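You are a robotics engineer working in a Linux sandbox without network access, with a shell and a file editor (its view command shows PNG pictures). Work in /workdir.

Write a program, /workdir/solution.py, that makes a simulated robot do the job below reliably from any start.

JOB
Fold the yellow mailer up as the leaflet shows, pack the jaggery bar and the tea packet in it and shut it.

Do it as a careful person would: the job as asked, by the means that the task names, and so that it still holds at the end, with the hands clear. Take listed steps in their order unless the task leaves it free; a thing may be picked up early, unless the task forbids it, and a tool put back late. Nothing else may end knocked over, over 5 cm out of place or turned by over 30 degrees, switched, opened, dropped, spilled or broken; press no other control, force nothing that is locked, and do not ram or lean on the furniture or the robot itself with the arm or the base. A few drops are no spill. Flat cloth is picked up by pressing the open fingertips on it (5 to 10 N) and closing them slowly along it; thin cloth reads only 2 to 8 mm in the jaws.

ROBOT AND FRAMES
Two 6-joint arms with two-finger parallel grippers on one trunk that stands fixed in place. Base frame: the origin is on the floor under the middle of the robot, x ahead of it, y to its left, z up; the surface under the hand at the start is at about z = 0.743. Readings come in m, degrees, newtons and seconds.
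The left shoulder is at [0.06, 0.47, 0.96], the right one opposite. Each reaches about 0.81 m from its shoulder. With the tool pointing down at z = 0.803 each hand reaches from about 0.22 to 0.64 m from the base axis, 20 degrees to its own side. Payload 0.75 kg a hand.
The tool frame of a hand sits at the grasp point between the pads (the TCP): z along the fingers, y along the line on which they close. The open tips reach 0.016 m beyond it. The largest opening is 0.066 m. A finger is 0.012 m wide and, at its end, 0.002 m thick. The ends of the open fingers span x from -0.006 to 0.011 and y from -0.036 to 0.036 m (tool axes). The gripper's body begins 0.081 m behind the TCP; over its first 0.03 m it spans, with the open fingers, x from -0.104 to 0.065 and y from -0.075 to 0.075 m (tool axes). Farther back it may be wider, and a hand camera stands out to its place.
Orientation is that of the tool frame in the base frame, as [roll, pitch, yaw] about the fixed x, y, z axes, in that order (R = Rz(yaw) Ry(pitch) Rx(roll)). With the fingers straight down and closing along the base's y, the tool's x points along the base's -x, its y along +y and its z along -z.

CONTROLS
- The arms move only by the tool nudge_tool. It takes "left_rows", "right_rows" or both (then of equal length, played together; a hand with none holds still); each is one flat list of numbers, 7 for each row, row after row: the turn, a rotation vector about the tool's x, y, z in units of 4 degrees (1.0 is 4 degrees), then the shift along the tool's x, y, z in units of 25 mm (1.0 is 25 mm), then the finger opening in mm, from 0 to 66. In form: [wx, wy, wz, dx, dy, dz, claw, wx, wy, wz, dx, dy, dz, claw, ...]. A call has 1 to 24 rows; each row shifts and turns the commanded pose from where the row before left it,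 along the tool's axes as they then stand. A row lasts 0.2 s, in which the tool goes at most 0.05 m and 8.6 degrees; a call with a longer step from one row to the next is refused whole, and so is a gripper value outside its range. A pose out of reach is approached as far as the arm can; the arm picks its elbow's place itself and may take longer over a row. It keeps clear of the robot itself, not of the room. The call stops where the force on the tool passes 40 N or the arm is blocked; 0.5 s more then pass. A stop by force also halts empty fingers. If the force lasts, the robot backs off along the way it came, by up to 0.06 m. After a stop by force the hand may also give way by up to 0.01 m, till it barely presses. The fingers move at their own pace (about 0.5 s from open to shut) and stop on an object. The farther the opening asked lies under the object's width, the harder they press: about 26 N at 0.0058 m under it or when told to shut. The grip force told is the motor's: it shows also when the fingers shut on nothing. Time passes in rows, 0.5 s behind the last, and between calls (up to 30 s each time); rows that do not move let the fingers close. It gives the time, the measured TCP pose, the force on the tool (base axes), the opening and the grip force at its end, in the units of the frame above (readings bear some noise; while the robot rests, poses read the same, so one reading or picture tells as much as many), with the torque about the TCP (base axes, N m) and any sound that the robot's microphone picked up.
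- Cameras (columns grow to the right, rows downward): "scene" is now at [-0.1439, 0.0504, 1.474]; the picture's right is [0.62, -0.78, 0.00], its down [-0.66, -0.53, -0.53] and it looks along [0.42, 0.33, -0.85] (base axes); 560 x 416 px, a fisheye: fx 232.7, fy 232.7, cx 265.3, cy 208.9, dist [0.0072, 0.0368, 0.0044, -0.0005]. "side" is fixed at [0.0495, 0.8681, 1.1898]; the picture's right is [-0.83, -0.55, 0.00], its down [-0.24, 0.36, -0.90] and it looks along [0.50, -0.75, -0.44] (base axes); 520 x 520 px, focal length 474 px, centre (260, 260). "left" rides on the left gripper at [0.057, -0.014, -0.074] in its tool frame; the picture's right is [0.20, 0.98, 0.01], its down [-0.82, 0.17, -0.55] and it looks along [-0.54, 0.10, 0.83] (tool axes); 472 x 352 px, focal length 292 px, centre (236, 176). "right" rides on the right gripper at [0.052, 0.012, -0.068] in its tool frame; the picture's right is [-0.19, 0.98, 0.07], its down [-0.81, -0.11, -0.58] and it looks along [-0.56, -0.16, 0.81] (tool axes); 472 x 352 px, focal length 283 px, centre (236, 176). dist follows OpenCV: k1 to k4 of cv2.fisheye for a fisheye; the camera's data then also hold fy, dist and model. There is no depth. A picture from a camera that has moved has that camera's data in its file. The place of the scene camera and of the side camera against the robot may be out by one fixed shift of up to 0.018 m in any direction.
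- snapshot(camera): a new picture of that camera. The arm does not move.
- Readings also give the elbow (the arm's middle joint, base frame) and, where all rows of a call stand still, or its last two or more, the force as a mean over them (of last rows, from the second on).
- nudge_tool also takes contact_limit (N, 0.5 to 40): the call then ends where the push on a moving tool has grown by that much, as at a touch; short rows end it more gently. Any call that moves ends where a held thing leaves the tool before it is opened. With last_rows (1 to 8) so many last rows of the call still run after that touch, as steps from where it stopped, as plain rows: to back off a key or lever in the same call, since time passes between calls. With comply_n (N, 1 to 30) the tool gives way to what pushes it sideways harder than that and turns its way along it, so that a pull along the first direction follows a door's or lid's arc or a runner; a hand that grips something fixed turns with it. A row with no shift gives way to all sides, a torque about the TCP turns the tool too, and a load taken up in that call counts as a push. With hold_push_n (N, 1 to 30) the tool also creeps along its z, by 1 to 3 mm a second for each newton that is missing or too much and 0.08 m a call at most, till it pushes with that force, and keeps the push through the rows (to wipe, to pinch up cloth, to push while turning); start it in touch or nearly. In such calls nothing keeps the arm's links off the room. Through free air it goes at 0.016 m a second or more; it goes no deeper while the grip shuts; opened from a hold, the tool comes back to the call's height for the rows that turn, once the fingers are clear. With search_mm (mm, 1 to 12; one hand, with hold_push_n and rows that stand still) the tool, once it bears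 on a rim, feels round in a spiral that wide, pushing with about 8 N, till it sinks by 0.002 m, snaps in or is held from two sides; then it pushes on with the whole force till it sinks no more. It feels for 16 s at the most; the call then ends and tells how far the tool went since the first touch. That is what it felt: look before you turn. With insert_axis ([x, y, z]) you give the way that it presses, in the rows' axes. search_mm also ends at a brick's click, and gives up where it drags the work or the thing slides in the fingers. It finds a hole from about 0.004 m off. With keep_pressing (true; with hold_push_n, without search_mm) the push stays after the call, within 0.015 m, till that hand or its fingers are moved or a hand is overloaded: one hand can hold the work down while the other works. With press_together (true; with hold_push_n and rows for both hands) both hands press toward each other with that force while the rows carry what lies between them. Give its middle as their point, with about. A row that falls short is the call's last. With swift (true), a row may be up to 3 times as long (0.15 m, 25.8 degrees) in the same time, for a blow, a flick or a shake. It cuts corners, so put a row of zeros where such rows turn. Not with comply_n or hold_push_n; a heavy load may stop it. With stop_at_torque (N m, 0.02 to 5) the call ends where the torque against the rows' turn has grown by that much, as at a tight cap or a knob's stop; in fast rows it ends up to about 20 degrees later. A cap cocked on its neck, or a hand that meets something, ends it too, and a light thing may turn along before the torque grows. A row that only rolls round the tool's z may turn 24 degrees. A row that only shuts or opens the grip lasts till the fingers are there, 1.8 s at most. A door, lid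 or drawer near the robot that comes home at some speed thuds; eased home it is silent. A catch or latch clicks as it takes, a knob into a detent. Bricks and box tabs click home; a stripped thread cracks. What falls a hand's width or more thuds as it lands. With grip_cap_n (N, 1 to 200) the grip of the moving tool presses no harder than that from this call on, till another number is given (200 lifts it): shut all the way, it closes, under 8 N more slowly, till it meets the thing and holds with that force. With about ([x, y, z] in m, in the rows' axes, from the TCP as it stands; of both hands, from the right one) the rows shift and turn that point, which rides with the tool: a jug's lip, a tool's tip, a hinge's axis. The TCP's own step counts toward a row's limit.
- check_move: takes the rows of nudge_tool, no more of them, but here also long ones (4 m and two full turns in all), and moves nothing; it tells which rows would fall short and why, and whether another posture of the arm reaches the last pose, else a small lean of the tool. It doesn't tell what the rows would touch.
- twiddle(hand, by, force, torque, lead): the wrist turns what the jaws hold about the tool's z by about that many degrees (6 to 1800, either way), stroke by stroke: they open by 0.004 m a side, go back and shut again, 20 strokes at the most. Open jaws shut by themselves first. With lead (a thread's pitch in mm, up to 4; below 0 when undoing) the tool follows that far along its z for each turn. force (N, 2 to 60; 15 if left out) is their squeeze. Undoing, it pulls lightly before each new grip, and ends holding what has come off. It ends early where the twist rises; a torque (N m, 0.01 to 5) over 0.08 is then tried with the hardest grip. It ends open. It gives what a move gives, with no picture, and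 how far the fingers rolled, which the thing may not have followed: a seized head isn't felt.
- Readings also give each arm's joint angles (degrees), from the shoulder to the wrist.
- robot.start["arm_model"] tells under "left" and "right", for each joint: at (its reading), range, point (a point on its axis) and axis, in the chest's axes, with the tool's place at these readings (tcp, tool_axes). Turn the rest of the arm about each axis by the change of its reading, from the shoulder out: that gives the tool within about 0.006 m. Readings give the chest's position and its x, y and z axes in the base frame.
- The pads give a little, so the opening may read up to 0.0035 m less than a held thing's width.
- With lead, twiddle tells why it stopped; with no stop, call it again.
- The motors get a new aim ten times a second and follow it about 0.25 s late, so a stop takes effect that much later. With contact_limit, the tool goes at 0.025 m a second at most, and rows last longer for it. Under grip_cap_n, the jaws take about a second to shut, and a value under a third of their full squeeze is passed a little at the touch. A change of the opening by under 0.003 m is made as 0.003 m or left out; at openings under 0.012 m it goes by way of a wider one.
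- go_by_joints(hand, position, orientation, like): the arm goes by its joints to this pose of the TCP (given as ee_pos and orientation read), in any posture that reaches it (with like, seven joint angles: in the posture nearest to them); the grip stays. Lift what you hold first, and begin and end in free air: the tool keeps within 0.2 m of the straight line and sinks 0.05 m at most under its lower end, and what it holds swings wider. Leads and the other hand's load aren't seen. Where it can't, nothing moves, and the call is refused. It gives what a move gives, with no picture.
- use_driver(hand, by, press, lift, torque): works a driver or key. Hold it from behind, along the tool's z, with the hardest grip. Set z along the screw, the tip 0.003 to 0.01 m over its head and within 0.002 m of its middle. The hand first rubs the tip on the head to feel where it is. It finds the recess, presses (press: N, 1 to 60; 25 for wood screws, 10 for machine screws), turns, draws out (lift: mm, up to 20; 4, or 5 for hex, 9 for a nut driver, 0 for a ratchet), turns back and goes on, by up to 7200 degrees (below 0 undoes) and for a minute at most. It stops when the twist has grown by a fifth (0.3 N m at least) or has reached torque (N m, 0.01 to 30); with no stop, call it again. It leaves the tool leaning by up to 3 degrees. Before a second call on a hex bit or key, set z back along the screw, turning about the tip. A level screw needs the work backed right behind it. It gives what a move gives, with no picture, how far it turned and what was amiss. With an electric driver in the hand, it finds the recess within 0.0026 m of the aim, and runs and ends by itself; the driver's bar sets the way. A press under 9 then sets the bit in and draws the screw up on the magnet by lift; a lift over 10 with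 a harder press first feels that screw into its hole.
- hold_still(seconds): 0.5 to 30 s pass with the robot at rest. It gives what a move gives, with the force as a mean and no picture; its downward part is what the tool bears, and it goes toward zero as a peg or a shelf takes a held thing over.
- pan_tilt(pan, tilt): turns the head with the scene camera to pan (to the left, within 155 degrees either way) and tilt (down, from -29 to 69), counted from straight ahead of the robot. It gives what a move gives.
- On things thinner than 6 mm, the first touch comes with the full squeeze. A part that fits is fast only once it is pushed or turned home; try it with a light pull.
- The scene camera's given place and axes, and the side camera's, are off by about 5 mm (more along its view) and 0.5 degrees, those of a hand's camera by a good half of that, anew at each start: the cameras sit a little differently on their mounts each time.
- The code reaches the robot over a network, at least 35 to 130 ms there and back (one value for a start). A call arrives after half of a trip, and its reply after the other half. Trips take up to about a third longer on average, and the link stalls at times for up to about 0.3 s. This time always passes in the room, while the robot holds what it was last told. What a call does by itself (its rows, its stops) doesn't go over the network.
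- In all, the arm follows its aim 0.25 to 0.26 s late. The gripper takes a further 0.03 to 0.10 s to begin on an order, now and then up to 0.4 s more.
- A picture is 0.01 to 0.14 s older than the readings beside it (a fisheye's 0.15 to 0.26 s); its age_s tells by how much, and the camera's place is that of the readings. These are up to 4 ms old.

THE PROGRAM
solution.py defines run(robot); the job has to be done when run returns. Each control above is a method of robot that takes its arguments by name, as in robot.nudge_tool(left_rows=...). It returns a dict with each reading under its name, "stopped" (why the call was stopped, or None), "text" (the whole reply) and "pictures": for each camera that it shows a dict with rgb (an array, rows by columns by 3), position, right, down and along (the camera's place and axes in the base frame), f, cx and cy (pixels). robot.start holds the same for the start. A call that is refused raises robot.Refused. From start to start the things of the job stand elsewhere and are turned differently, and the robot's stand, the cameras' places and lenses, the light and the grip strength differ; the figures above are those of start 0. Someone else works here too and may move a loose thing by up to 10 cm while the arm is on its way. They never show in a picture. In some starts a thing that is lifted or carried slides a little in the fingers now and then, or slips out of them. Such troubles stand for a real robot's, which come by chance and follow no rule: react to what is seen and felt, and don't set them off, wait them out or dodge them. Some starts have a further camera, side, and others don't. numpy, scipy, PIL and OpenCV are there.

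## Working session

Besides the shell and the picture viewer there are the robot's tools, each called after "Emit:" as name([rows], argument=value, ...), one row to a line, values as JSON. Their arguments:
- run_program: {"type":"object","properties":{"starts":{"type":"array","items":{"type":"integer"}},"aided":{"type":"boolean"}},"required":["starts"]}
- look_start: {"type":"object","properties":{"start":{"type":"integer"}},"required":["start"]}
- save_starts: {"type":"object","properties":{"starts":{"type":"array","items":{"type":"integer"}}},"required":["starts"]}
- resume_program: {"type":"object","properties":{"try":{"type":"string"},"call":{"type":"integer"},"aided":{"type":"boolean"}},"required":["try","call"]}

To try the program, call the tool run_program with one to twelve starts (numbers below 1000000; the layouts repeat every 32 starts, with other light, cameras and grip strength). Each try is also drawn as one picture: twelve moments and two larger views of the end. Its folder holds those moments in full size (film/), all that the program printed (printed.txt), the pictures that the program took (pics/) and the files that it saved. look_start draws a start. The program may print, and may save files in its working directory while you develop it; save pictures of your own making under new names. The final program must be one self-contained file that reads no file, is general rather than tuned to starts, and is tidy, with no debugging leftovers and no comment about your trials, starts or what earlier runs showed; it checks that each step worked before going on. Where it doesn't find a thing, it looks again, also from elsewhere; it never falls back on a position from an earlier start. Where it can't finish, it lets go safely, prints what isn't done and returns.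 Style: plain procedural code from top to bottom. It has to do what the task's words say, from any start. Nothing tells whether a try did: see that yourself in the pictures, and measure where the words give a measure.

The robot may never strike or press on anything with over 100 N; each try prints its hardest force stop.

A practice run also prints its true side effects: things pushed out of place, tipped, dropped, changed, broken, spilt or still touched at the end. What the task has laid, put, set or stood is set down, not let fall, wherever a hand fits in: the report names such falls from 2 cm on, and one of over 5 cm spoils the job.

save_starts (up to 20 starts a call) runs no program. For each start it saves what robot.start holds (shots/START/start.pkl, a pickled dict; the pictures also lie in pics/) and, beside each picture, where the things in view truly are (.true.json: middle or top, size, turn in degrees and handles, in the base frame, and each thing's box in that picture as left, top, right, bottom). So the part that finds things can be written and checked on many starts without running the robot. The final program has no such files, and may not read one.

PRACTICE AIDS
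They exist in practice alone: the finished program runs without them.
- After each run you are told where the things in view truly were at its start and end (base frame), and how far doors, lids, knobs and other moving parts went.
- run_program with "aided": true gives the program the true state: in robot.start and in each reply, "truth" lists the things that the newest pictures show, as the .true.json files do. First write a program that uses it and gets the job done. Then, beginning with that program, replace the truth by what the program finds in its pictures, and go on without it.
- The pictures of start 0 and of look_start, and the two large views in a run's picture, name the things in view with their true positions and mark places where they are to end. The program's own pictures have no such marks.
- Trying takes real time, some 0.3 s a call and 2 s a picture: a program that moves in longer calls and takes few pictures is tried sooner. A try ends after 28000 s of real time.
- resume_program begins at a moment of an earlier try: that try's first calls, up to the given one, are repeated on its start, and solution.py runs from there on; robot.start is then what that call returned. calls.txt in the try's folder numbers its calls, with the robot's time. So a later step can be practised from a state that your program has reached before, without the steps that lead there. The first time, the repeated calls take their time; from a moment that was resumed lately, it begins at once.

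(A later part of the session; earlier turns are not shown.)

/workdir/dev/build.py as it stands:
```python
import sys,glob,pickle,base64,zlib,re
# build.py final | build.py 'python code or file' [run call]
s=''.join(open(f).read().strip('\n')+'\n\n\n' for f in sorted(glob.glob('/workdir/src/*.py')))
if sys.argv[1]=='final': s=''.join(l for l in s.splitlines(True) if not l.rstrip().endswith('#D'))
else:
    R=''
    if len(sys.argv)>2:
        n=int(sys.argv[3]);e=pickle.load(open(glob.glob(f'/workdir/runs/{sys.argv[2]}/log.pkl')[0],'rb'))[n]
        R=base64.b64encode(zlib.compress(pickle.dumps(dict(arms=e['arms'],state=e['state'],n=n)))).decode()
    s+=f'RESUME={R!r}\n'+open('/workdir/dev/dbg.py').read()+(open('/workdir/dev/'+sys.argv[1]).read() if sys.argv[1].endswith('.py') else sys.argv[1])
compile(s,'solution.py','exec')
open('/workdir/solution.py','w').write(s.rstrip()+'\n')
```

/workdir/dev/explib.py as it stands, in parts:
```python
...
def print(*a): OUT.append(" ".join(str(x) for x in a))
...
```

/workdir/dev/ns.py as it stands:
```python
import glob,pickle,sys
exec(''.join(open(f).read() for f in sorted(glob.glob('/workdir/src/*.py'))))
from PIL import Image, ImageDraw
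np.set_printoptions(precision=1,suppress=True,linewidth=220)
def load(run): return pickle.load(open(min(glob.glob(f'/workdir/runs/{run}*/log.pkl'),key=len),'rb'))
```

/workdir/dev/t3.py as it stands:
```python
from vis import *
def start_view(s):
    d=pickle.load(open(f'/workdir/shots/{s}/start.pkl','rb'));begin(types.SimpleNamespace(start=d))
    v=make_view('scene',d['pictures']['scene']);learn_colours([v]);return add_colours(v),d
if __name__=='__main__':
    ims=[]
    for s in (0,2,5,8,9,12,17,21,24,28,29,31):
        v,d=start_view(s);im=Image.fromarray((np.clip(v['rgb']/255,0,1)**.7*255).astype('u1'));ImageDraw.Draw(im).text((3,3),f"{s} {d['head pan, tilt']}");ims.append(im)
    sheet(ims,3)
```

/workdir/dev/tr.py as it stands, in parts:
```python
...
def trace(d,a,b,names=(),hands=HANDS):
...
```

View /workdir/runs/069_start834826/film.png

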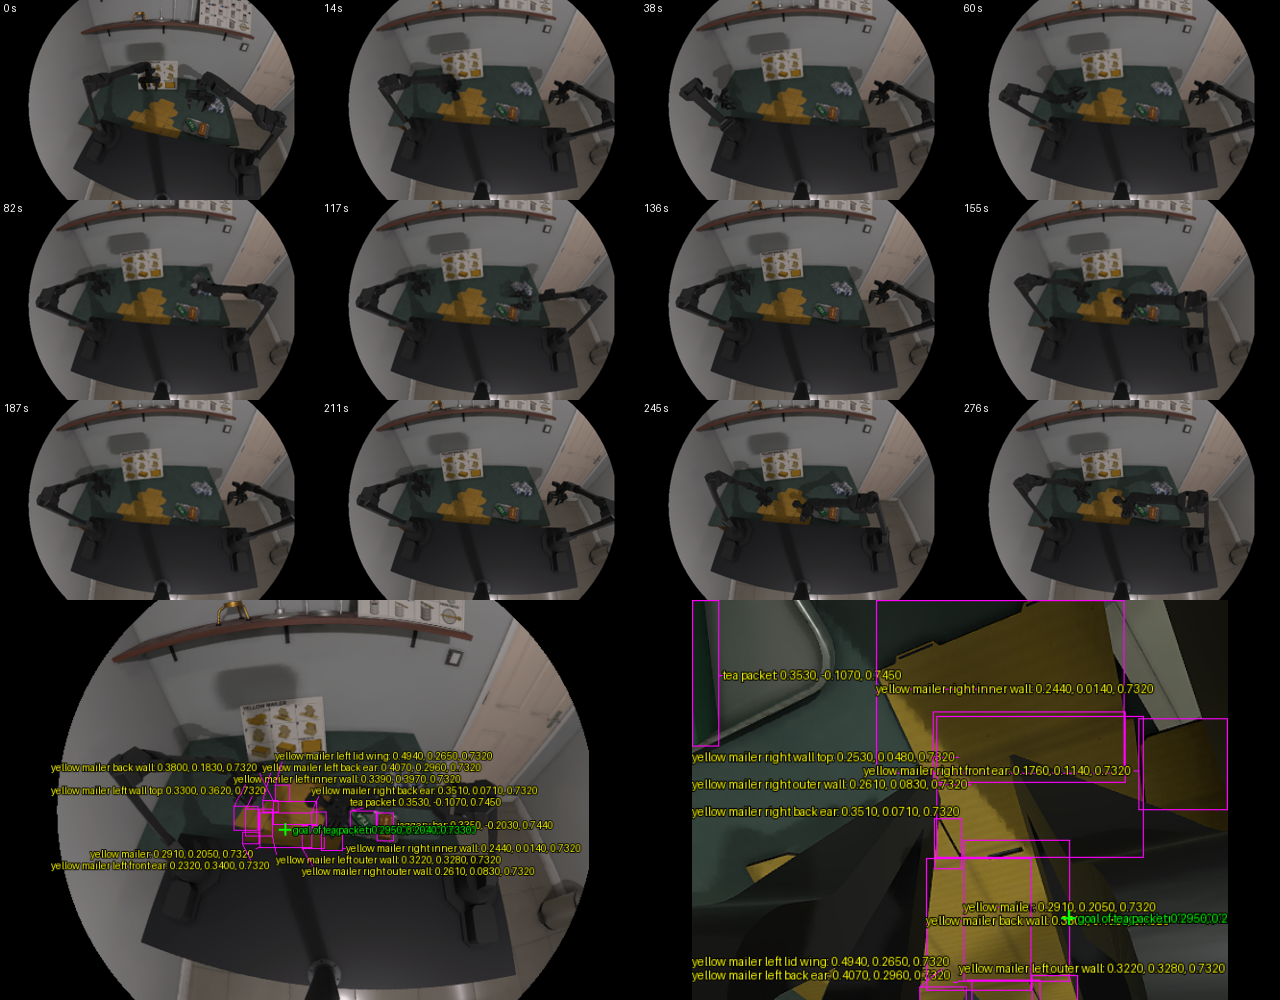

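```bash
cd /workdir; python3 dev/build.py 'STOP_AT=3;MAXFAIL=2'; cat dev/tr.py dev/o.sh dev/why.py
```

```text
# tr.py run_start first last [folds]: poses (believed box frame), forces and true box offset per call
from vis import *
import pickle,sys
def trace(d,a,b,names=(),hands=HANDS):
    L=pickle.load(open('/workdir/runs/'+d.replace('_','_start')+'/log.pkl','rb'));print('#',d)
    for i in range(a,b+1):
        e=L[i]
        if e['tag']=='snapshot': continue
        at_call(L,i);B=inverse(state['box']);t={x['name']:x for x in e.get('truth',[])};I=lambda v:' '.join(str(int(round(x))) for x in v)
        o=''
        if 'yellow mailer' in t: D=B@state['gauge']@tframe(t);m=t['yellow mailer'];o=f"M[{I([*D[:2,3],heading_of(D)])}] z{m['centre'][2]*1000:.0f} t{m.get('tilt',0)}"
        print(i,*[f"{h[0]}[{I((B@pose(h))[:3,3])}] g[{I((B@arms[h]['goal'])[:3,3])}] f[{I(B[:3,:3]@force(h))}] w{width(h):.1f}" for h in hands],o,*[f'{v:.0f}' for k,v in tfolds(t).items() if k in names],'click'*('click' in e['text']))
if __name__=='__main__': trace(sys.argv[1],int(sys.argv[2]),int(sys.argv[3]),sys.argv[4:])
#!/bin/sh
# o.sh [pattern] [run]: out.txt of every start of the last (or given) run
r=${2:-$(ls /workdir/runs | tail -1 | cut -c1-3)}
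for d in $(ls -dv /workdir/runs/${r}*); do echo "#### $(basename $d)"; grep -E "${1:-.}" $d/out.txt; done
from ns import *
import types,ns
ns.say=print
M=pickle.load(open('maps.pkl','rb'))
def setup(s,**folds):
    begin(types.SimpleNamespace(start=pickle.load(open(f'/workdir/shots/{s}/start.pkl','rb'))));state.update(M[s]);state['folds'].update({k.replace('_',' '):v for k,v in folds.items()})
def parts(hand,b,w):
    poses=b@densely([x[0] for x in w]);q,m=follow(hand,poses);c,r=arm_balls(hand,q,max(x[1] for x in w))
    t=np.vstack([FOOTING[:0]]+[apply(b@T,[(0,o/2,0),(0,-o/2,0)]) for T,o,*p in w if p and p[0][2]<-1])
    a=np.degrees(np.minimum(q-JOINT_RANGE[:,0],JOINT_RANGE[:,1]-q));i,j=np.unravel_index(a.argmin(),a.shape)
    v={f'q{j+1}@{i}' if abs(a.min()-m)<.1 else 'sing':2*m-8,'pl':platform_gap(c,r)-22,'th':things_gap(c,r)-5,'tb':on_table(t)-8}
    return hand[0]+'('+' '.join(f'{k}:{x:.0f}' for k,x in v.items() if x<20)+')'
def why(tasks,*places):
    for p in places:
        b=flat_frame(*p);P=apply(b,mailer_points(np.eye(4),state['folds']))
        print(p,f'card th{min(things_gap(P,8),99):.0f} pl{platform_gap(P,10):.0f} tb{on_table(apply(b,FOOTING))-8:.0f}',*[parts(h,b,w) for h,w in tasks])
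```

Emit:
run_program(starts=[834826,724985,968127], aided=true)

```text
start 834826: the program ran to its end; ended at 378 s after 208 calls; force stops 0; side effects: none; picture: runs/070_start834826/film.png
truly, at the start (base frame, m): yellow mailer middle [0.293, 0.203, 0.732], turned -103.0 degrees; jaggery bar middle [0.335, -0.203, 0.744], turned -10.0 degrees; yellow mailer inside top [0.297, 0.202, 0.733], turned -103.0 degrees; tea packet middle [0.353, -0.107, 0.745], turned 38.0 degrees; yellow mailer left back ear middle [0.407, 0.296, 0.732], turned to 0.0 degrees (shut 90.0, open 0.0); yellow mailer left lid wing middle [0.495, 0.265, 0.732], turned to 0.0 degrees (shut 90.0, open 0.0); yellow mailer back wall middle [0.382, 0.182, 0.732], turned to -0.0 degrees (shut 90.0, open 0.0); yellow mailer lid middle [0.47, 0.162, 0.732], turned to -0.0 degrees (shut 90.0, open 0.0); yellow mailer left outer wall middle [0.322, 0.326, 0.732], turned to -0.0 degrees (shut 90.0, open 0.0); yellow mailer tuck flap middle [0.554, 0.142, 0.732], turned to -0.0 degrees (shut 90.0, open 0.0); yellow mailer left wall top middle [0.33, 0.36, 0.732], turned to 0.0 degrees (shut 90.0, open 0.0); yellow mailer right lid wing middle [0.446, 0.058, 0.732], turned to 0.0 degrees (shut 90.0, open 0.0); yellow mailer left inner wall middle [0.338, 0.395, 0.732], turned to 0.0 degrees (shut 90.0, open 0.0); yellow mailer right back ear middle [0.355, 0.069, 0.732], turned to 0.0 degrees (shut 90.0, open 0.0); yellow mailer right inner wall middle [0.248, 0.011, 0.732], turned to 0.0 degrees (shut 90.0, open 0.0); parcel tray middle [0.344, -0.155, 0.736], turned -11.0 degrees
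truly, at the end (base frame, m): yellow mailer middle [0.463, 0.19, 0.732], turned -89.0 degrees; jaggery bar middle [0.335, -0.203, 0.744], turned -10.0 degrees; yellow mailer inside top [0.467, 0.19, 0.733], turned -89.0 degrees; tea packet middle [0.353, -0.107, 0.745], turned 38.0 degrees; yellow mailer right front ear middle [0.387, 0.072, 0.756], turned to 1.1 degrees (shut 90.0, open 0.0); yellow mailer front wall middle [0.383, 0.188, 0.756], turned to 50.0 degrees (shut 90.0, open 0.0); yellow mailer right inner wall middle [0.467, -0.007, 0.732], turned to 0.2 degrees (shut 90.0, open 0.0); yellow mailer right wall top middle [0.466, 0.028, 0.732], turned to 0.0 degrees (shut 90.0, open 0.0); yellow mailer right lid wing middle [0.531, 0.086, 0.854], turned to 0.0 degrees (shut 90.0, open 0.0); yellow mailer right outer wall middle [0.466, 0.064, 0.732], turned to 0.2 degrees (shut 90.0, open 0.0); yellow mailer right back ear middle [0.537, 0.078, 0.762], turned to -24.0 degrees (shut 90.0, open 0.0); parcel tray middle [0.344, -0.155, 0.736], turned -11.0 degrees; yellow mailer lid middle [0.529, 0.192, 0.854], turned to 0.6 degrees (shut 90.0, open 0.0); yellow mailer back wall middle [0.524, 0.192, 0.764], turned to 86.4 degrees (shut 90.0, open 0.0); yellow mailer left front ear middle [0.381, 0.305, 0.756], turned to 0.2 degrees (shut 90.0, open 0.0); yellow mailer tuck flap middle [0.533, 0.192, 0.94], turned to 0.1 degrees (shut 90.0, open 0.0)
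truly, parts that move: yellow mailer left back ear turns from 90 (shut) to 0 (open) degrees: 0 at the start, -41 to 0.1 on the way, -15 at the end; yellow mailer left lid wing turns from 90 (shut) to 0 (open) degrees: 0 at the start, 0 to 31.1 on the way, 10.6 at the end; yellow mailer back wall turns from 90 (shut) to 0 (open) degrees: -0 at the start, -0 to 152.3 on the way, 86.4 at the end; yellow mailer lid turns from 90 (shut) to 0 (open) degrees: -0 at the start, -0 to 8 on the way, 0.6 at the end; yellow mailer left outer wall turns from 90 (shut) to 0 (open) degrees: -0 at the start, -0 to 0.1 on the way, 0 at the end; yellow mailer tuck flap turns from 90 (shut) to 0 (open) degrees: -0 at the start, -0 to 0.1 on the way, 0.1 at the end; yellow mailer left wall top turns from 90 (shut) to 0 (open) degrees: 0 at the start, 0 to 0.3 on the way, 0.3 at the end; yellow mailer right lid wing turns from 90 (shut) to 0 (open) degrees: 0 at the start, 0 to 0 on the way, 0 at the end

start 724985: the program ran to its end; ended at 386 s after 217 calls; force stops 0; side effects: none; picture: runs/070_start724985/film.png
truly, at the start (base frame, m): yellow mailer middle [0.357, 0.294, 0.735], turned -82.0 degrees; jaggery bar middle [0.426, -0.229, 0.749], turned -2.0 degrees; yellow mailer inside top [0.361, 0.295, 0.737], turned -82.0 degrees; tea packet middle [0.43, -0.125, 0.748], turned 176.0 degrees; yellow mailer left back ear middle [0.43, 0.422, 0.735], turned to 0.0 degrees (shut 90.0, open 0.0); yellow mailer back wall middle [0.447, 0.307, 0.735], turned to -0.0 degrees (shut 90.0, open 0.0); yellow mailer left outer wall middle [0.339, 0.419, 0.735], turned to -0.0 degrees (shut 90.0, open 0.0); yellow mailer left wall top middle [0.334, 0.455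, 0.735], turned to 0.0 degrees (shut 90.0, open 0.0); yellow mailer left lid wing middle [0.522, 0.425, 0.735], turned to 0.0 degrees (shut 90.0, open 0.0); yellow mailer lid middle [0.536, 0.32, 0.735], turned to -0.0 degrees (shut 90.0, open 0.0); yellow mailer left inner wall middle [0.329, 0.49, 0.735], turned to 0.0 degrees (shut 90.0, open 0.0); yellow mailer left front ear middle [0.251, 0.397, 0.735], turned to -0.0 degrees (shut 90.0, open 0.0); yellow mailer front wall middle [0.266, 0.282, 0.735], turned to 0.0 degrees (shut 90.0, open 0.0); yellow mailer right back ear middle [0.462, 0.192, 0.735], turned to 0.0 degrees (shut 90.0, open 0.0); yellow mailer right outer wall middle [0.374, 0.17, 0.735], turned to -0.0 degrees (shut 90.0, open 0.0); yellow mailer right lid wing middle [0.552, 0.215, 0.735], turned to 0.0 degrees (shut 90.0, open 0.0)
truly, at the end (base frame, m): yellow mailer middle [0.463, 0.188, 0.735], turned -88.0 degrees; jaggery bar middle [0.426, -0.229, 0.749], turned -2.0 degrees; yellow mailer inside top [0.467, 0.188, 0.737], turned -88.0 degrees; tea packet middle [0.43, -0.125, 0.748], turned 176.0 degrees; yellow mailer right front ear middle [0.388, 0.07, 0.76], turned to 1.1 degrees (shut 90.0, open 0.0); yellow mailer front wall middle [0.384, 0.186, 0.76], turned to 51.1 degrees (shut 90.0, open 0.0); yellow mailer right inner wall middle [0.469, -0.009, 0.736], turned to 0.4 degrees (shut 90.0, open 0.0); yellow mailer right wall top middle [0.468, 0.026, 0.736], turned to 0.1 degrees (shut 90.0, open 0.0); yellow mailer right lid wing middle [0.539, 0.084, 0.858], turned to 0.0 degrees (shut 90.0, open 0.0); yellow mailer right outer wall middle [0.467, 0.062, 0.735], turned to 0.1 degrees (shut 90.0, open 0.0); yellow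 mailer right back ear middle [0.539, 0.076, 0.765], turned to -23.6 degrees (shut 90.0, open 0.0); parcel tray middle [0.419, -0.185, 0.74], turned -4.0 degrees; yellow mailer lid middle [0.536, 0.19, 0.857], turned to 0.2 degrees (shut 90.0, open 0.0); yellow mailer back wall middle [0.526, 0.19, 0.768], turned to 83.4 degrees (shut 90.0, open 0.0); yellow mailer left front ear middle [0.381, 0.302, 0.76], turned to 0.2 degrees (shut 90.0, open 0.0); yellow mailer tuck flap middle [0.545, 0.191, 0.943], turned to 0.1 degrees (shut 90.0, open 0.0)
truly, parts that move: yellow mailer left back ear turns from 90 (shut) to 0 (open) degrees: 0 at the start, -40.2 to 0.1 on the way, -14.7 at the end; yellow mailer back wall turns from 90 (shut) to 0 (open) degrees: -0 at the start, -0 to 152.1 on the way, 83.4 at the end; yellow mailer left outer wall turns from 90 (shut) to 0 (open) degrees: -0 at the start, -0 to 0.2 on the way, 0.1 at the end; yellow mailer left wall top turns from 90 (shut) to 0 (open) degrees: 0 at the start, 0 to 0.2 on the way, 0.2 at the end; yellow mailer left lid wing turns from 90 (shut) to 0 (open) degrees: 0 at the start, 0 to 31.7 on the way, 8.7 at the end; yellow mailer lid turns from 90 (shut) to 0 (open) degrees: -0 at the start, -0 to 8.1 on the way, 0.2 at the end; yellow mailer left inner wall turns from 90 (shut) to 0 (open) degrees: 0 at the start, 0 to 0 on the way, -0 at the end; yellow mailer left front ear turns from 90 (shut) to 0 (open) degrees: -0 at the start, -0 to 0.2 on the way, 0.2 at the end
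Trouble in raising the front wall: the finger slid off the card's edge

start 968127: the program ran to its end; ended at 430 s after 236 calls; force stops 1, the hardest at 47 N; side effects: none; picture: runs/070_start968127/film.png
truly, at the start (base frame, m): yellow mailer middle [0.294, 0.151, 0.747], turned -104.0 degrees; jaggery bar middle [0.332, -0.16, 0.76], turned 62.0 degrees; yellow mailer inside top [0.298, 0.15, 0.749], turned -104.0 degrees; tea packet middle [0.373, -0.234, 0.76], turned -151.0 degrees; yellow mailer left back ear middle [0.411, 0.241, 0.747], turned to 0.0 degrees (shut 90.0, open 0.0); yellow mailer back wall middle [0.383, 0.128, 0.747], turned to -0.0 degrees (shut 90.0, open 0.0); yellow mailer left outer wall middle [0.326, 0.273, 0.747], turned to -0.0 degrees (shut 90.0, open 0.0); yellow mailer left wall top middle [0.335, 0.308, 0.747], turned to 0.0 degrees (shut 90.0, open 0.0); yellow mailer left lid wing middle [0.497, 0.208, 0.747], turned to 0.0 degrees (shut 90.0, open 0.0); yellow mailer lid middle [0.47, 0.105, 0.747], turned to -0.0 degrees (shut 90.0, open 0.0); yellow mailer left inner wall middle [0.344, 0.342, 0.747], turned to 0.0 degrees (shut 90.0, open 0.0); yellow mailer left front ear middle [0.236, 0.286, 0.747], turned to -0.0 degrees (shut 90.0, open 0.0); yellow mailer front wall middle [0.206, 0.174, 0.747], turned to 0.0 degrees (shut 90.0, open 0.0); yellow mailer right back ear middle [0.353, 0.016, 0.747], turned to 0.0 degrees (shut 90.0, open 0.0); yellow mailer right outer wall middle [0.263, 0.029, 0.747], turned to -0.0 degrees (shut 90.0, open 0.0); yellow mailer right lid wing middle [0.444, 0.002, 0.747], turned to 0.0 degrees (shut 90.0, open 0.0)
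truly, at the end (base frame, m): yellow mailer middle [0.472, 0.188, 0.747], turned -90.0 degrees; jaggery bar middle [0.332, -0.16, 0.76], turned 62.0 degrees; yellow mailer inside top [0.476, 0.188, 0.749], turned -90.0 degrees; tea packet middle [0.373, -0.234, 0.76], turned -151.0 degrees; yellow mailer right front ear middle [0.394, 0.071, 0.772], turned to 1.1 degrees (shut 90.0, open 0.0); yellow mailer front wall middle [0.393, 0.187, 0.772], turned to 51.0 degrees (shut 90.0, open 0.0); yellow mailer right inner wall middle [0.473, -0.009, 0.747], turned to 0.0 degrees (shut 90.0, open 0.0); yellow mailer right wall top middle [0.473, 0.026, 0.747], turned to 0.1 degrees (shut 90.0, open 0.0); yellow mailer right lid wing middle [0.539, 0.082, 0.87], turned to 0.0 degrees (shut 90.0, open 0.0); yellow mailer right outer wall middle [0.473, 0.062, 0.747], turned to 0.1 degrees (shut 90.0, open 0.0); yellow mailer right back ear middle [0.544, 0.074, 0.778], turned to -22.8 degrees (shut 90.0, open 0.0); yellow mailer lid middle [0.538, 0.188, 0.869], turned to 0.3 degrees (shut 90.0, open 0.0); yellow mailer back wall middle [0.533, 0.188, 0.78], turned to 86.4 degrees (shut 90.0, open 0.0); yellow mailer left front ear middle [0.393, 0.304, 0.772], turned to 0.5 degrees (shut 90.0, open 0.0); yellow mailer tuck flap middle [0.543, 0.188, 0.956], turned to 0.1 degrees (shut 90.0, open 0.0); parcel tray middle [0.353, -0.197, 0.752], turned -151.0 degrees
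truly, parts that move: yellow mailer left back ear turns from 90 (shut) to 0 (open) degrees: 0 at the start, -38.6 to 0.9 on the way, -14.5 at the end; yellow mailer back wall turns from 90 (shut) to 0 (open) degrees: -0 at the start, -0 to 151.8 on the way, 86.4 at the end; yellow mailer left outer wall turns from 90 (shut) to 0 (open) degrees: -0 at the start, -0 to 0.3 on the way, 0.1 at the end; yellow mailer left wall top turns from 90 (shut) to 0 (open) degrees: 0 at the start, 0 to 0.3 on the way, 0.2 at the end; yellow mailer left lid wing turns from 90 (shut) to 0 (open) degrees: 0 at the start, 0 to 30.9 on the way, 8.6 at the end; yellow mailer lid turns from 90 (shut) to 0 (open) degrees: -0 at the start, -0.1 to 8.2 on the way, 0.3 at the end; yellow mailer left inner wall turns from 90 (shut) to 0 (open) degrees: 0 at the start, 0 to 0 on the way, -0 at the end; yellow mailer left front ear turns from 90 (shut) to 0 (open) degrees: -0 at the start, -0 to 0.5 on the way, 0.5 at the end
Trouble in raising the back wall: stopped in row 1 (left hand): the force on the tool passed its limit at 47 N (the readings are from after the stop); the commanded pose is now the measured one
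```

```bash
cd /workdir; dev/o.sh . 070 | cut -c1-200; cd dev; python3 - <<'EOF'
import pickle
L=pickle.load(open('/workdir/runs/070_start834826/log.pkl','rb'))
for i in range(76,94):
    e=L[i]
    if e['tag']!='snapshot': print(i,e['left_joint angles'],e['right_joint angles'],e['left_ee_pos'],e['right_ee_pos'])
EOF
```

```text
#### 070_start724985
== 0 step 0 t 0
5 look 0.9 M[-4 -6 0]
40 look 0.9 M[-4 -6 0]
73 look 0.9 M[-5 -5 0]
cal [0.9 1.] [-8.8 3.3 0.6] [-0.9 -0.3 -3.2 -2.9] [-2. 0.2 -0.5 1.3]
== 75 step 1 t 125
place [370 170] 0 room 8
84 drag [2 0] -0 l[12 148 3]f[-5 8 14] r[12 -197 6]f[4 10 9]
86 drag [2 -1] -1 l[12 147 3]f[-4 7 14] r[10 -202 6]f[6 10 10]
88 drag [1 -2] -1 l[12 146 3]f[-4 6 10] r[7 -206 5]f[5 9 10]
90 drag [2 -2] -1 l[12 144 3]f[-4 5 10] r[6 -209 5]f[4 10 9]
92 drag [2 -4] -1 l[12 143 3]f[-4 6 11] r[5 -213 4]f[4 10 8]
94 drag [2 -1] -1 l[11 143 3]f[-3 8 14] r[6 -217 3]f[1 9 8] M[0 -2 0]
103 toe l[178 110 4]f[-1 0 7]
108 pried w62.6 [-0.2 1.9 0.5] l[180 101 17]f[-13 7 21] Lw=32
114 look 0.9 Lw=11
125 under l[189 95 24]f[4 1 -3] r[-10 -60 9]f[1 3 21] Lw=16
126 forked l[62 85 134]f[5 1 -4] M[3 -3 -2] B=79 lid=8 Lw=15
129 look 0.8 back:34 B=31 lid=1 Lw=13
146 pressed 24 l[14 69 35]f[11 -3 27] B=152 Lbe=-40 Rbe=-45
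149 look 0.9 back:90 Lbe=-21 Rbe=-24
== 150 step 2 t 255
153 look 0.9 front:-1 B=91
place [465 185] 0 room 8
159 held w1.9 l[59 72 48]f[-4 0 2] M[87 27 2] Lbe=-7 Lw=9
162 look 0.8 Lbe=-15
171 toe l[-86 4 4]f[-3 4 7]
176 pried w31.5 [1.2 -1.9 0.1] l[-68 3 9]f[1 2 15] M[3 -2 1] F=4 B=88
!! 178 the finger slid off the card's edge raise_front_wall:1674 pry:1275
== 181 step 2 t 318 B=85
183 look 0.8 front:3
place [465 185] 0 room 8
189 toe l[-86 4 4]f[1 0 8]
194 pried w58.6 [3. 0.2 0.6] l[-81 3 15]f[-13 8 25] M[9 -2 0] F=30
199 look 0.7 F=9
208 under l[-105 -72 14]f[-4 3 3] r[-4 -110 10]f[4 4 19]
211 pinched w1.9 l[-83 -73 27]f[2 -3 -1] F=47
== 217 step 3 t 385 F=51
end 3 t 385
#### 070_start834826
== 0 step 0 t 0
5 look 1.0 M[3 -6 0]
39 look 1.0 M[3 -6 0]
73 look 1.0 M[3 -6 0]
cal [0.9 1.] [-5.6 -0.1 0.3] [2.2 4.3 -2. 2.2] [-3.1 2.8 0.5 -1.5]
== 75 step 1 t 138
place [385 185] 21 room 8
tight -4
83 drag [4 1] -2 l[13 148 4]f[-6 2 11] r[14 -194 4]f[-7 -6 12]
85 drag [-5 3] -1 l[9 149 4]f[6 -1 3] r[23 -195 5]f[-6 -4 13]
87 drag [0 3] -1 l[5 143 3]f[3 0 0] r[31 -197 5]f[-8 -5 15]
89 drag [0 1] -1 l[1 140 3]f[4 -1 1] r[37 -198 7]f[-10 -5 14]
98 drag [5 -3] -0 l[12 148 4]f[-9 7 16] r[14 -192 6]f[-9 -5 16] M[2 -1 0]
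100 drag [0 0] 1 l[11 148 4]f[6 -3 3] r[16 -193 6]f[-7 -5 11]
102 drag [1 -1] 0 l[15 141 4]f[-6 6 11] r[16 -194 7]f[-8 -1 12]
104 drag [1 -2] 1 l[16 141 4]f[5 3 14] r[19 -195 7]f[-10 -5 12]
106 drag [3 -1] 0 l[16 141 4]f[-6 4 13] r[21 -195 7]f[-10 -6 13] M[2 0 0]
114 toe l[178 110 6]f[-1 -1 8]
119 pried w62.9 [-1.5 -3. 1.8] l[177 102 18]f[-9 8 20] M[-1 -3 -1] Lw=31
125 look 0.8 Lw=10
136 under l[194 100 24]f[-3 6 7] r[-15 -58 10]f[-1 -1 20] Lw=15
137 forked l[63 84 132]f[4 0 -5] M[4 -2 -2] B=78 lid=8 Lw=13
140 look 0.8 back:34 B=31
142 look 0.8 lid=1
156 pressed 21 l[12 67 36]f[7 -7 26] B=152 Lbe=-41 Rbe=-46
159 look 0.9 back:91 Lbe=-21 Rbe=-24
== 160 step 2 t 279
163 look 1.0 front:-4 B=91
place [465 185] 0 room 8
170 held w1.9 l[58 72 48]f[-4 0 2] M[74 -17 -18] Lbe=-7 Lw=11
173 look 0.9 Lbe=-15
182 toe l[-88 3 5]f[-4 4 8]
187 pried w56.4 [-6.9 -1.1 0.5] l[-82 2 16]f[-11 9 26] F=26
192 look 0.7 F=7
199 under l[-107 -73 13]f[-3 3 1] r[-5 -107 11]f[-2 -1 18]
202 pinched w1.9 l[-84 -74 28]f[-2 -1 2] M[2 0 0] F=47 B=90
== 208 step 3 t 377 F=50 B=86
end 3 t 377
#### 070_start968127
== 0 step 0 t 0
5 look 1.0 M[-16 -1 0]
40 look 1.0 M[-16 -1 0]
73 look 1.0 M[-16 -1 0]
cal [0.8 0.9] [-2.9 1.5 0.1] [0.2 0.9 -1.5 -1.8] [1.1 -0.7 1.3 -1.4]
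== 75 step 1 t 134
place [355 170] 0 room 8
83 drag [0 -3] -1 l[12 152 3]f[-6 -4 11] r[19 -184 4]f[-3 -8 9] M[1 2 0]
85 drag [2 1] -1 l[13 153 3]f[-5 -4 9] r[26 -179 5]f[-4 -6 9]
87 drag [-2 3] 0 l[11 154 3]f[7 -3 5] r[32 -180 5]f[-6 -6 10]
96 drag [0 -3] -0 l[10 150 3]f[3 0 2] r[8 -196 4]f[2 9 8] M[0 -2 0]
98 drag [-1 -5] 1 l[9 151 3]f[6 -3 4] r[10 -200 4]f[-1 7 5]
100 drag [-3 0] 2 l[7 151 3]f[6 -1 4] r[18 -203 5]f[-3 0 8]
102 drag [1 -3] -0 l[9 150 3]f[-5 4 11] r[19 -207 5]f[2 9 6]
104 drag [0 -1] 0 l[7 151 3]f[6 -2 4] r[21 -211 5]f[1 7 5]
115 toe l[180 110 5]f[-1 0 2]
120 pried w60.5 [-0.2 -3.7 1.2] l[179 103 17]f[-10 7 19] M[-1 -3 -1] Lw=31
126 look 0.7 Lw=10
135 under l[189 95 25]f[3 1 -3] r[-11 -59 9]f[-1 -2 24] Lw=16
136 forked l[65 82 133]f[5 1 -3] M[1 -2 -1] B=77 lid=8 Lw=12
139 look 0.7 back:34 B=31 lid=1
!! 149 stopped in row 1 (left hand): the force on the tool passed its limit at 47 N (the readings are from after the raise_back_wall:1651 work:1143 move_together:336 B=139 Lbe=-10 Rbe=-10
== 154 step 1 t 254 B=78 Lbe=-1
157 look 0.8 back:70 B=71
place [370 170] 0 room 8
165 held w2.0 l[58 71 50]f[-3 0 2] M[71 -31 -23] B=90 Lbe=1 Rbe=-1 Lw=9
168 look 0.8 B=71
185 pressed 27 l[15 70 34]f[11 -2 30] M[-2 -1 0] B=152 Lbe=-39 Rbe=-44 Lw=12
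188 look 0.9 back:90 Lbe=-20 Rbe=-23
== 189 step 2 t 333
192 look 0.9 front:-4 B=91
place [465 185] 0 room 8
198 held w2.0 l[58 70 49]f[-5 0 3] M[97 19 0] Lbe=-7 Lw=9
201 look 0.8 Lbe=-14
207 toe l[-86 5 4]f[0 -1 11]
212 pried w61.5 [3.5 -0. 0.5] l[-79 3 16]f[-12 8 24] M[7 -1 0] F=29
217 look 0.8 F=8
227 under l[-106 -71 13]f[-4 4 2] r[-4 -108 10]f[2 2 17]
230 pinched w2.0 l[-83 -72 26]f[-1 1 2] F=47
== 236 step 3 t 429 F=51 B=86
end 3 t 429
77 [25.4, 19.1, 0.0, 129.1, -3.5, 34.8, -2.2] [-1.6, -10.9, 0.0, 127.8, -0.4, 62.7, -1.5] [0.3358, 0.3468, 0.7698] [0.3307, -0.479, 0.9306]
78 [25.4, 19.1, 0.0, 129.1, -3.5, 34.8, -2.3] [68.3, 43.4, 0.0, 80.0, -2.6, 50.3, 1.7] [0.3356, 0.3469, 0.7694] [0.2595, 0.0121, 0.7731]
80 [25.3, 22.6, 0.0, 128.2, -3.9, 32.1, -2.5] [68.3, 45.7, 0.0, 79.8, -2.5, 47.8, 1.5] [0.3401, 0.3455, 0.7525] [0.2593, 0.0143, 0.7541]
81 [25.1, 23.0, 0.0, 128.8, -3.8, 30.7, -2.5] [68.3, 46.3, 0.0, 79.7, -2.2, 47.9, 1.1] [0.3395, 0.3465, 0.7491] [0.2587, 0.0128, 0.749]
82 [24.4, 24.2, 0.0, 126.0, -4.3, 30.5, -2.2] [65.9, 47.0, 0.0, 78.4, -2.4, 47.8, 1.4] [0.3582, 0.343, 0.749] [0.2815, 0.0096, 0.749]
84 [25.0, 23.8, 0.0, 127.0, -4.2, 34.0, -1.9] [61.8, 47.8, 0.0, 76.9, -2.6, 46.0, 1.4] [0.3402, 0.3487, 0.7495] [0.3217, 0.0041, 0.7496]
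86 [26.1, 22.9, 0.0, 128.9, -3.0, 31.3, -3.0] [57.0, 50.3, 0.0, 72.2, -2.3, 44.3, 1.1] [0.334, 0.342, 0.7491] [0.3734, 0.003, 0.7498]
88 [28.8, 22.5, 0.0, 130.0, -3.3, 30.5, -2.9] [53.3, 53.7, 0.0, 66.2, -2.5, 42.1, 1.1] [0.3243, 0.3314, 0.7491] [0.4228, 0.0066, 0.7505]
90 [28.9, 16.2, 0.0, 129.8, -3.8, 36.2, -2.7] [53.2, 51.2, 0.0, 66.4, -2.1, 44.6, 1.0] [0.3272, 0.3318, 0.7831] [0.4227, 0.0058, 0.7723]
92 [26.2, 17.8, 0.0, 129.6, -3.8, 35.1, -3.0] [53.2, 51.2, 0.0, 66.4, -2.1, 44.6, 1.0] [0.3341, 0.3439, 0.7751] [0.4225, 0.0056, 0.7722]
93 [26.1, 17.9, 0.0, 129.6, -3.8, 35.0, -3.0] [55.2, 49.4, 0.0, 68.9, -2.9, 45.8, 1.8] [0.3343, 0.3444, 0.7747] [0.3996, 0.0067, 0.7753]
```

```bash
cd /workdir/dev; python3 - <<'EOF'
import pickle,glob,re
for f in sorted(glob.glob('/workdir/runs/06[0-8]*/log.pkl')+glob.glob('/workdir/runs/07*/log.pkl')):
    L=pickle.load(open(f,'rb'))
    for i,e in enumerate(L):
        if e and 'out of reach' in e['text']:
            l=[x for x in e['text'].split('\n') if 'reach' in x][0]
            h='left' if 'left' in l else 'right'
            print(f[14:-8],i,e['state']['step'],l[:150],[int(x) for x in e[h+'_joint angles']])
EOF
```

```text
061_start0 208 2 left hand out of reach, approached as far as the arm can: row 3 (row 3: the arm would meet the robot's body; short by 0.009 m and 0.0 degrees) [66, 21, 0, 137, -100, 32, 55]
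061_start0 241 2 left hand out of reach, approached as far as the arm can: row 3 (row 3: the arm would meet the robot's body; short by 0.009 m and 0.0 degrees) [66, 21, 0, 137, -101, 32, 56]
061_start10 268 2 left hand out of reach, approached as far as the arm can: row 9 (row 9: the arm can't take that pose from this posture; short by 0.012 m and 4.0 degre [10, 9, 0, 138, -12, 1, -13]
061_start8 211 2 left hand out of reach, approached as far as the arm can: row 3 (row 3: the arm would meet the robot's body; short by 0.009 m and 0.0 degrees) [61, 17, 0, 144, -119, 29, 66]
062_start0 111 1 right hand out of reach, approached as far as the arm can: row 12 (row 12: the arm can't take that pose from this posture; short by 0.005 m and 1.0 de [62, 54, 0, 63, -79, 1, 74]
062_start1 307 4 left hand out of reach, approached as far as the arm can: row 24 (row 24: the arm can't take that pose from this posture; short by 0.006 m and 2.0 deg [12, 13, 0, 98, -73, 0, 18]
062_start10 84 1 right hand out of reach, approached as far as the arm can: row 3 (row 3: the arm would meet the robot's body; short by 0.004 m and 0.0 degrees) [68, 46, 0, 79, -2, 48, 1]
062_start10 97 1 right hand out of reach, approached as far as the arm can: row 4 (row 4: the arm would meet the robot's body; short by 0.006 m and 1.0 degrees) [68, 46, 0, 78, -2, 47, 1]
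063_start128 142 1 right hand out of reach, approached as far as the arm can: row 10 (row 10: the arm can't take that pose from this posture; short by 0.008 m and 1.0 de [57, 36, 0, 95, -38, 0, 23]
063_start140 305 4 left hand out of reach, approached as far as the arm can: row 24 (row 24: the arm can't take that pose from this posture; short by 0.006 m and 2.0 deg [13, 15, 0, 96, -76, 0, 19]
063_start142 131 1 right hand out of reach, approached as far as the arm can: row 11 (row 11: the arm can't take that pose from this posture; short by 0.009 m and 1.0 de [54, 34, 0, 101, 33, 0, -41]
068_start200 221 3 left hand out of reach, approached as far as the arm can: row 3 (row 3: the arm would meet the robot's body; short by 0.008 m and 0.0 degrees) [-17, 18, 0, 151, 61, 53, 13]
```

```bash
cd /workdir/dev; python3 - <<'EOF'
from tr import *
trace('070_968127',143,153,('back','left back ear','right back ear'))
trace('070_968127',176,186,('back','left back ear','right back ear'))
trace('070_724985',169,178,('front',),('left',))
trace('070_724985',187,196,('front',),('left',))
trace('070_834826',180,189,('front',),('left',))
trace('070_968127',205,214,('front',),('left',))
EOF
```

```text
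# 070_968127
143 l[152 161 88] g[154 162 88] f[-5 -2 2] w32.3 r[-1 -180 9] g[1 -178 9] f[2 7 20] w66.0 M[-1 -2 1] z747 t0 0 0 
144 l[175 164 111] g[175 163 112] f[-5 -1 1] w0.0 r[-1 -180 9] g[1 -178 9] f[3 7 20] w66.0 M[-1 -2 1] z747 t0 0 0 
145 l[184 165 55] g[184 164 55] f[-6 -1 2] w0.0 r[-1 -180 9] g[1 -178 9] f[1 7 20] w66.0 M[-1 -2 1] z747 t0 0 0 
147 l[187 72 55] g[184 71 55] f[5 1 -3] w0.0 r[-2 -178 9] g[0 -176 9] f[2 7 21] w66.0 M[0 0 0] z755 t4 33 0 0 
148 l[9 70 54] g[10 70 51] f[-1 2 14] w0.0 r[-2 -178 9] g[0 -176 9] f[4 9 17] w66.0 M[-1 0 0] z747 t0 140 -4 -5 
149 l[14 70 48] g[12 70 37] f[4 0 1] w0.0 r[-2 -178 9] g[0 -176 9] f[-1 0 2] w66.0 M[-1 1 1] z747 t0 139 -10 -10 
150 l[15 71 49] g[14 70 48] f[1 0 1] w21.8 r[-1 -178 10] g[-2 -178 9] f[0 0 1] w66.0 M[-14 2 5] z747 t0 134 -1 -1 
151 l[9 132 107] g[14 133 108] f[-1 0 -3] w22.1 r[-1 -178 10] g[-2 -178 9] f[1 -1 0] w66.0 M[-53 4 19] z747 t0 79 -1 -1 
152 l[10 132 108] g[14 133 108] f[-1 0 -3] w22.1 r[-1 -178 10] g[-2 -178 9] f[0 0 0] w66.0 M[-53 4 19] z747 t0 79 -1 -1 
153 l[10 132 108] g[14 133 108] f[-1 0 -4] w22.1 r[-27 -226 76] g[-28 -226 77] f[2 3 -2] w66.0 M[-53 4 19] z747 t0 78 -1 
# 070_968127
177 l[132 71 119] g[131 71 119] f[-1 1 -2] w0.0 r[-1 -179 9] g[1 -179 9] f[1 1 25] w66.0 M[-1 -1 0] z747 t0 71 1 -1 
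178 l[18 69 43] g[12 70 37] f[1 1 16] w0.0 r[-1 -179 9] g[1 -179 9] f[2 3 22] w66.0 M[-2 -1 0] z747 t0 140 -6 -6 
179 l[17 69 41] g[12 70 37] f[6 0 18] w0.0 r[-1 -179 9] g[1 -179 9] f[3 5 22] w66.0 M[-2 -1 0] z747 t0 143 -12 -12 
180 l[16 69 39] g[12 70 37] f[6 -1 19] w0.0 r[-1 -179 9] g[1 -179 9] f[5 3 22] w66.0 M[-2 -1 0] z747 t0 145 -17 -17 
181 l[15 69 38] g[12 70 37] f[11 -3 20] w0.0 r[-1 -179 9] g[1 -179 9] f[3 5 23] w66.0 M[-2 -1 0] z747 t0 147 -22 -22 
182 l[15 69 36] g[12 70 37] f[8 -4 22] w0.0 r[-1 -179 9] g[1 -179 9] f[5 4 23] w66.0 M[-2 -1 1] z747 t0 148 -26 -26 
183 l[14 69 35] g[12 70 37] f[12 -2 22] w0.0 r[-1 -179 9] g[1 -179 9] f[5 5 22] w66.0 M[-2 -1 1] z747 t0 150 -30 -30 
184 l[13 69 35] g[12 70 37] f[13 -3 22] w0.0 r[-1 -179 9] g[1 -179 9] f[2 2 23] w66.0 M[-2 -1 0] z747 t0 151 -35 -35 
185 l[12 69 34] g[12 70 37] f[11 -2 30] w0.0 r[-1 -179 9] g[1 -179 9] f[5 4 20] w66.0 M[-2 -1 0] z747 t0 152 -39 -44 
186 l[85 168 134] g[86 169 137] f[-4 -1 2] w0.0 r[-1 -179 9] g[1 -179 9] f[1 -2 27] w66.0 M[-3 -1 0] z747 t0 -20 -23 
# 070_724985
169 l[-86 2 10] g[-86 3 9] f[1 -1 -3] w65.9 M[0 -1 0] z735 t0 0 
170 l[-86 3 10] g[-86 3 9] f[-2 2 2] w65.9 M[0 -1 0] z735 t0 0 
171 l[-86 4 4] g[-86 3 4] f[-3 4 7] w65.9 M[0 -1 0] z735 t0 0 
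172 l[-79 1 4] g[-80 3 4] f[-6 2 7] w65.9 M[3 -2 0] z735 t0 -0 
173 l[-78 1 2] g[-79 1 2] f[-8 7 12] w65.9 M[3 -2 0] z735 t0 0 
174 l[-78 1 2] g[-79 1 2] f[-4 3 22] w65.9 M[3 -2 0] z735 t0 0 
175 l[-78 1 2] g[-79 1 2] f[-4 3 24] w65.3 M[3 -2 0] z735 t0 0 
176 l[-65 0 9] g[-76 1 17] f[1 2 15] w31.5 M[3 -2 1] z735 t0 4 
177 l[-74 2 9] g[-76 1 17] f[-2 0 1] w11.4 M[-5 -1 1] z735 t0 4 
178 l[-68 1 92] g[-68 1 95] f[0 0 -3] w0.0 M[-5 -1 1] z735 t0 4 
# 070_724985
187 l[-87 4 7] g[-86 3 9] f[-3 2 1] w65.8 M[0 -1 0] z735 t0 4 
188 l[-86 3 9] g[-86 3 9] f[0 1 -3] w65.8 M[0 -1 0] z735 t0 4 
189 l[-87 4 4] g[-86 3 4] f[1 0 8] w65.8 M[0 -1 0] z735 t0 4 
190 l[-77 3 5] g[-80 3 4] f[-4 4 7] w65.9 M[4 -1 0] z735 t0 4 
191 l[-77 3 2] g[-77 3 2] f[-4 2 7] w65.8 M[5 -1 0] z735 t0 4 
192 l[-77 3 2] g[-77 3 2] f[-2 2 20] w65.8 M[5 -1 0] z735 t0 4 
193 l[-77 3 2] g[-77 3 2] f[-3 1 21] w65.1 M[5 -1 0] z735 t0 4 
194 l[-72 1 15] g[-74 3 17] f[-13 8 25] w58.6 M[9 -2 0] z735 t0 30 
195 l[-73 1 17] g[-74 3 17] f[-8 4 10] w65.0 M[11 -2 0] z735 t0 9 
196 l[-66 3 94] g[-66 3 95] f[-1 0 -3] w65.9 M[12 -2 0] z735 t0 9 
# 070_834826
180 l[-85 1 11] g[-86 3 9] f[-1 1 -2] w65.6 M[0 0 0] z732 t0 0 
181 l[-85 5 9] g[-86 3 9] f[1 0 1] w65.6 M[0 0 0] z732 t0 0 
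182 l[-88 3 5] g[-86 3 4] f[-4 4 8] w65.9 M[0 0 0] z732 t0 0 
183 l[-87 2 5] g[-80 3 4] f[-14 6 14] w65.9 M[0 0 0] z732 t0 0 
184 l[-86 2 3] g[-87 2 2] f[1 3 9] w65.1 M[0 0 0] z732 t0 0 
185 l[-86 2 3] g[-87 2 2] f[0 2 24] w65.9 M[0 0 0] z732 t0 0 
186 l[-85 3 3] g[-87 2 2] f[2 1 20] w60.5 M[-1 0 0] z732 t0 0 
187 l[-81 1 16] g[-84 2 17] f[-11 9 26] w56.4 M[1 -1 0] z732 t0 26 
188 l[-84 0 18] g[-84 2 17] f[-6 4 10] w64.8 M[3 -1 1] z732 t0 7 
189 l[-75 1 95] g[-76 2 95] f[0 1 -2] w65.9 M[3 -1 1] z732 t0 7 
# 070_968127
205 l[-86 2 9] g[-86 3 9] f[1 -1 2] w66.0 M[0 0 0] z747 t0 0 
206 l[-86 3 8] g[-86 3 9] f[2 -2 -2] w66.0 M[0 0 0] z747 t0 0 
207 l[-86 5 4] g[-86 3 4] f[0 0 11] w66.0 M[0 0 0] z747 t0 0 
208 l[-77 3 5] g[-80 3 4] f[-3 3 1] w66.0 M[6 -1 0] z747 t0 0 
209 l[-76 3 2] g[-76 3 2] f[-4 2 5] w65.6 M[6 -1 0] z747 t0 0 
210 l[-76 3 2] g[-76 3 2] f[0 -2 17] w66.0 M[6 -1 0] z747 t0 0 
211 l[-76 3 2] g[-76 3 2] f[-2 0 18] w64.9 M[6 -1 0] z747 t0 0 
212 l[-72 2 16] g[-74 3 17] f[-12 8 24] w61.5 M[7 -1 0] z747 t0 29 
213 l[-73 2 17] g[-74 3 17] f[-7 5 8] w65.3 M[9 -1 0] z747 t0 8 
214 l[-65 3 97] g[-65 3 95] f[-2 0 -2] w66.0 M[9 -1 0] z747 t0 8 
```

```bash
cd /workdir/dev; cat harvest.py mkmaps.py ns.py vis.py; nproc; ls /workdir/shots | wc -l; ls -d /workdir/runs/06*/log.pkl | wc -l
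```

```text
# harvest.py runs : real maps into maps.pkl
from ns import *
import os
M=pickle.load(open('maps.pkl','rb'))
for r in sorted(sum((glob.glob(f'/workdir/runs/{a}*') for a in sys.argv[1:]),[])):
    L=load(os.path.basename(r));e=next((e for e in L if e and e['state']['step']==1),None)
    if e: M[int(r.split('start')[1])%32]={k:e['state'][k] for k in('box','things','edges','packets','tray') if k in e['state']}
pickle.dump(M,open('maps.pkl','wb'))
from t3 import *
M={}
for s in range(32):
    v,d=start_view(s);tr=truth(s);search_box(v,range(-60,90,6));fit([v],{'box':[30,30,10],'scene':SPREADS['scene']},[14,8,5]);state['packets']={n:find_packet(v,n) for n in PACKETS};map_table(v)
    sp=on_plane(v['lens'],place_of(v),pixel_grid(v['shape']));g=v['rgb'][...,1]
    m=shaped(((g>1.45*np.median(g))&(np.abs(v['cold'])<.2)|(v['yellow']>.5))&~shaped(mailer_mask(v),cv2.MORPH_DILATE,9)&(sp[...,0]>520)&(sp[...,1]>-330+250*(sp[...,0]<650))&(v['warm']>.08),cv2.MORPH_OPEN,5)
    cs=[c for c in outlines(m) if (v['yellow'][filled(v['shape'],c)]>.5).sum()>15 and cv2.contourArea(c)>900] 
    h=filled(v['shape'],cv2.convexHull(np.vstack(cs))) if cs else (sp[...,0]>690)&(sp[...,0]<760)&(abs(sp[...,1]-100)<300);sp[...,2]=np.minimum(250,10+9*cv2.distanceTransform(np.uint8(h),cv2.DIST_L2,3))
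    O=obstacles(s);O=O[O[:,0]<672];P=state['things'].data;P=P[(P[:,1]<-100)&(P[:,0]>400)]
    M[s]=dict(box=state['box'],edges=state['edges'],packets=state['packets'],things=cKDTree(np.vstack([O,P,sp[::3,::3][h[::3,::3]]])));print(s,sp[h][:,0].min().round(),sp[h][:,1].min().round(),sp[h][:,1].max().round(),end=' | ')
pickle.dump(M,open('maps.pkl','wb'))
import glob,pickle,sys
exec(''.join(open(f).read() for f in sorted(glob.glob('/workdir/src/*.py'))))
from PIL import Image, ImageDraw
np.set_printoptions(precision=1,suppress=True,linewidth=220)
def load(run): return pickle.load(open(min(glob.glob(f'/workdir/runs/{run}*/log.pkl'),key=len),'rb'))
from lay import *
import types,time
def overlay(view,sc=1):
    T=place_of(view);im=Image.fromarray((np.clip(view['rgb']/255,0,1)**.7*255).astype('u1'));im=im.resize((im.width*sc,im.height*sc),Image.BICUBIC);d=ImageDraw.Draw(im)
    for F,p in zip(facing_frames(panel_frames(state['box'],state['folds']),T),PANELS.values()):
        uv=(project(view['lens'],T,apply(F,p[3]))+.5)*sc;d.polygon([tuple(x) for x in uv.clip(-3000,3000)],outline=(255,0,0))
    if 'edge' in view:
        for p in (view['edge']['found']+.5)*sc: d.ellipse((p[0]-1,p[1]-1,p[0]+1,p[1]+1),fill=(0,0,255))
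    return im
def sheet(ims,cols,out='/tmp/m.png'):
    w=max(i.width for i in ims);h=max(i.height for i in ims);M=Image.new('RGB',(w*cols,h*-(-len(ims)//cols)))
    for k,i in enumerate(ims): M.paste(i,(k%cols*w,k//cols*h))
    M.save(out)
SHORT={'front wall':'front','back wall':'back','lid':'lid','tuck flap':'tuck',**{s+' '+a:s+' '+b for s in HANDS for a,b in {'outer wall':'outer','wall top':'top','inner wall':'inner','front ear':'front ear','back ear':'back ear','lid wing':'wing'}.items()}}
def tframe(tr):
    loc={'':(0,0),' back wall':(59,0),' front wall':(-59,0),' left outer wall':(0,93.3),' right outer wall':(0,-93.3)}
    ks=[k for k in loc if 'yellow mailer'+k in tr]
    A=np.array([complex(*loc[k]) for k in ks]);B=np.array([complex(*tr['yellow mailer'+k]['pivot' if k else 'centre'][:2]) for k in ks])*1000
    a=np.angle(((B-B.mean())*np.conj(A-A.mean())).sum()+3000*np.exp(1j*np.radians(tr['yellow mailer']['yaw']+90)));c=B.mean()-A.mean()*np.exp(1j*a)
    return flat_frame(c.real,c.imag,np.degrees(a))
def tfolds(tr): return {v:tr['yellow mailer '+k]['now'] for k,v in SHORT.items() if 'yellow mailer '+k in tr}
def err(M): D=inverse(M)@state['box'];return np.r_[(state['box']-M)[:2,3],heading_of(D)]
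def at_call(L,n):
    e=L[n];state.update(e['state'],reading=next(x for x in L[n::-1] if x and 'left_ee_pos' in x));arms.update(e['arms'])
    if e['tag']=='snapshot':
        (c,p),=e['pictures'].items();v=make_view(c,p);old=state['colours'][c]
        if len(old)<3: learn_colours([v]);state['colours'][c]=(*old,state['colours'][c][2])
        return add_colours(v)
def grey(m): return Image.fromarray((np.clip(m,0,1)*255).astype('u1'))
def crop(v,im,sc=2,r=95):
    c=project(v['lens'],place_of(v),apply(state['box'],(25,0,40)))*sc;return im.crop((int(c[0]-r*sc),int(c[1]-r*sc*.85),int(c[0]+r*sc),int(c[1]+r*sc*.85)))
def pair(v,sc=2): return [crop(v,overlay(v,sc),sc),crop(v,grey(v['yellow']*.7+.3*(robot_depth(v)<FAR)).resize((450*sc,300*sc)),sc)]
def mapim(v,sc=2):
    im=overlay(v,sc);D=ImageDraw.Draw(im);P=state['things'].data[:-1]
    for p,z in zip((project(v['lens'],place_of(v),P*[1,1,0])+.5)*sc,P[:,2]): D.point(tuple(p),fill=(255,0,0) if z>61 else (0,255,255) if z>25 else (255,0,255))
    g=pixel_grid((300,450));m=np.array([on_table(p[None]) for p in on_plane(v['lens'],place_of(v),g[::2,::2]).reshape(-1,3)]);[D.point(tuple(p*sc),fill='white') for p in g[::2,::2].reshape(-1,2)[np.abs(m)<3]]
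    return im
2
39
59
```

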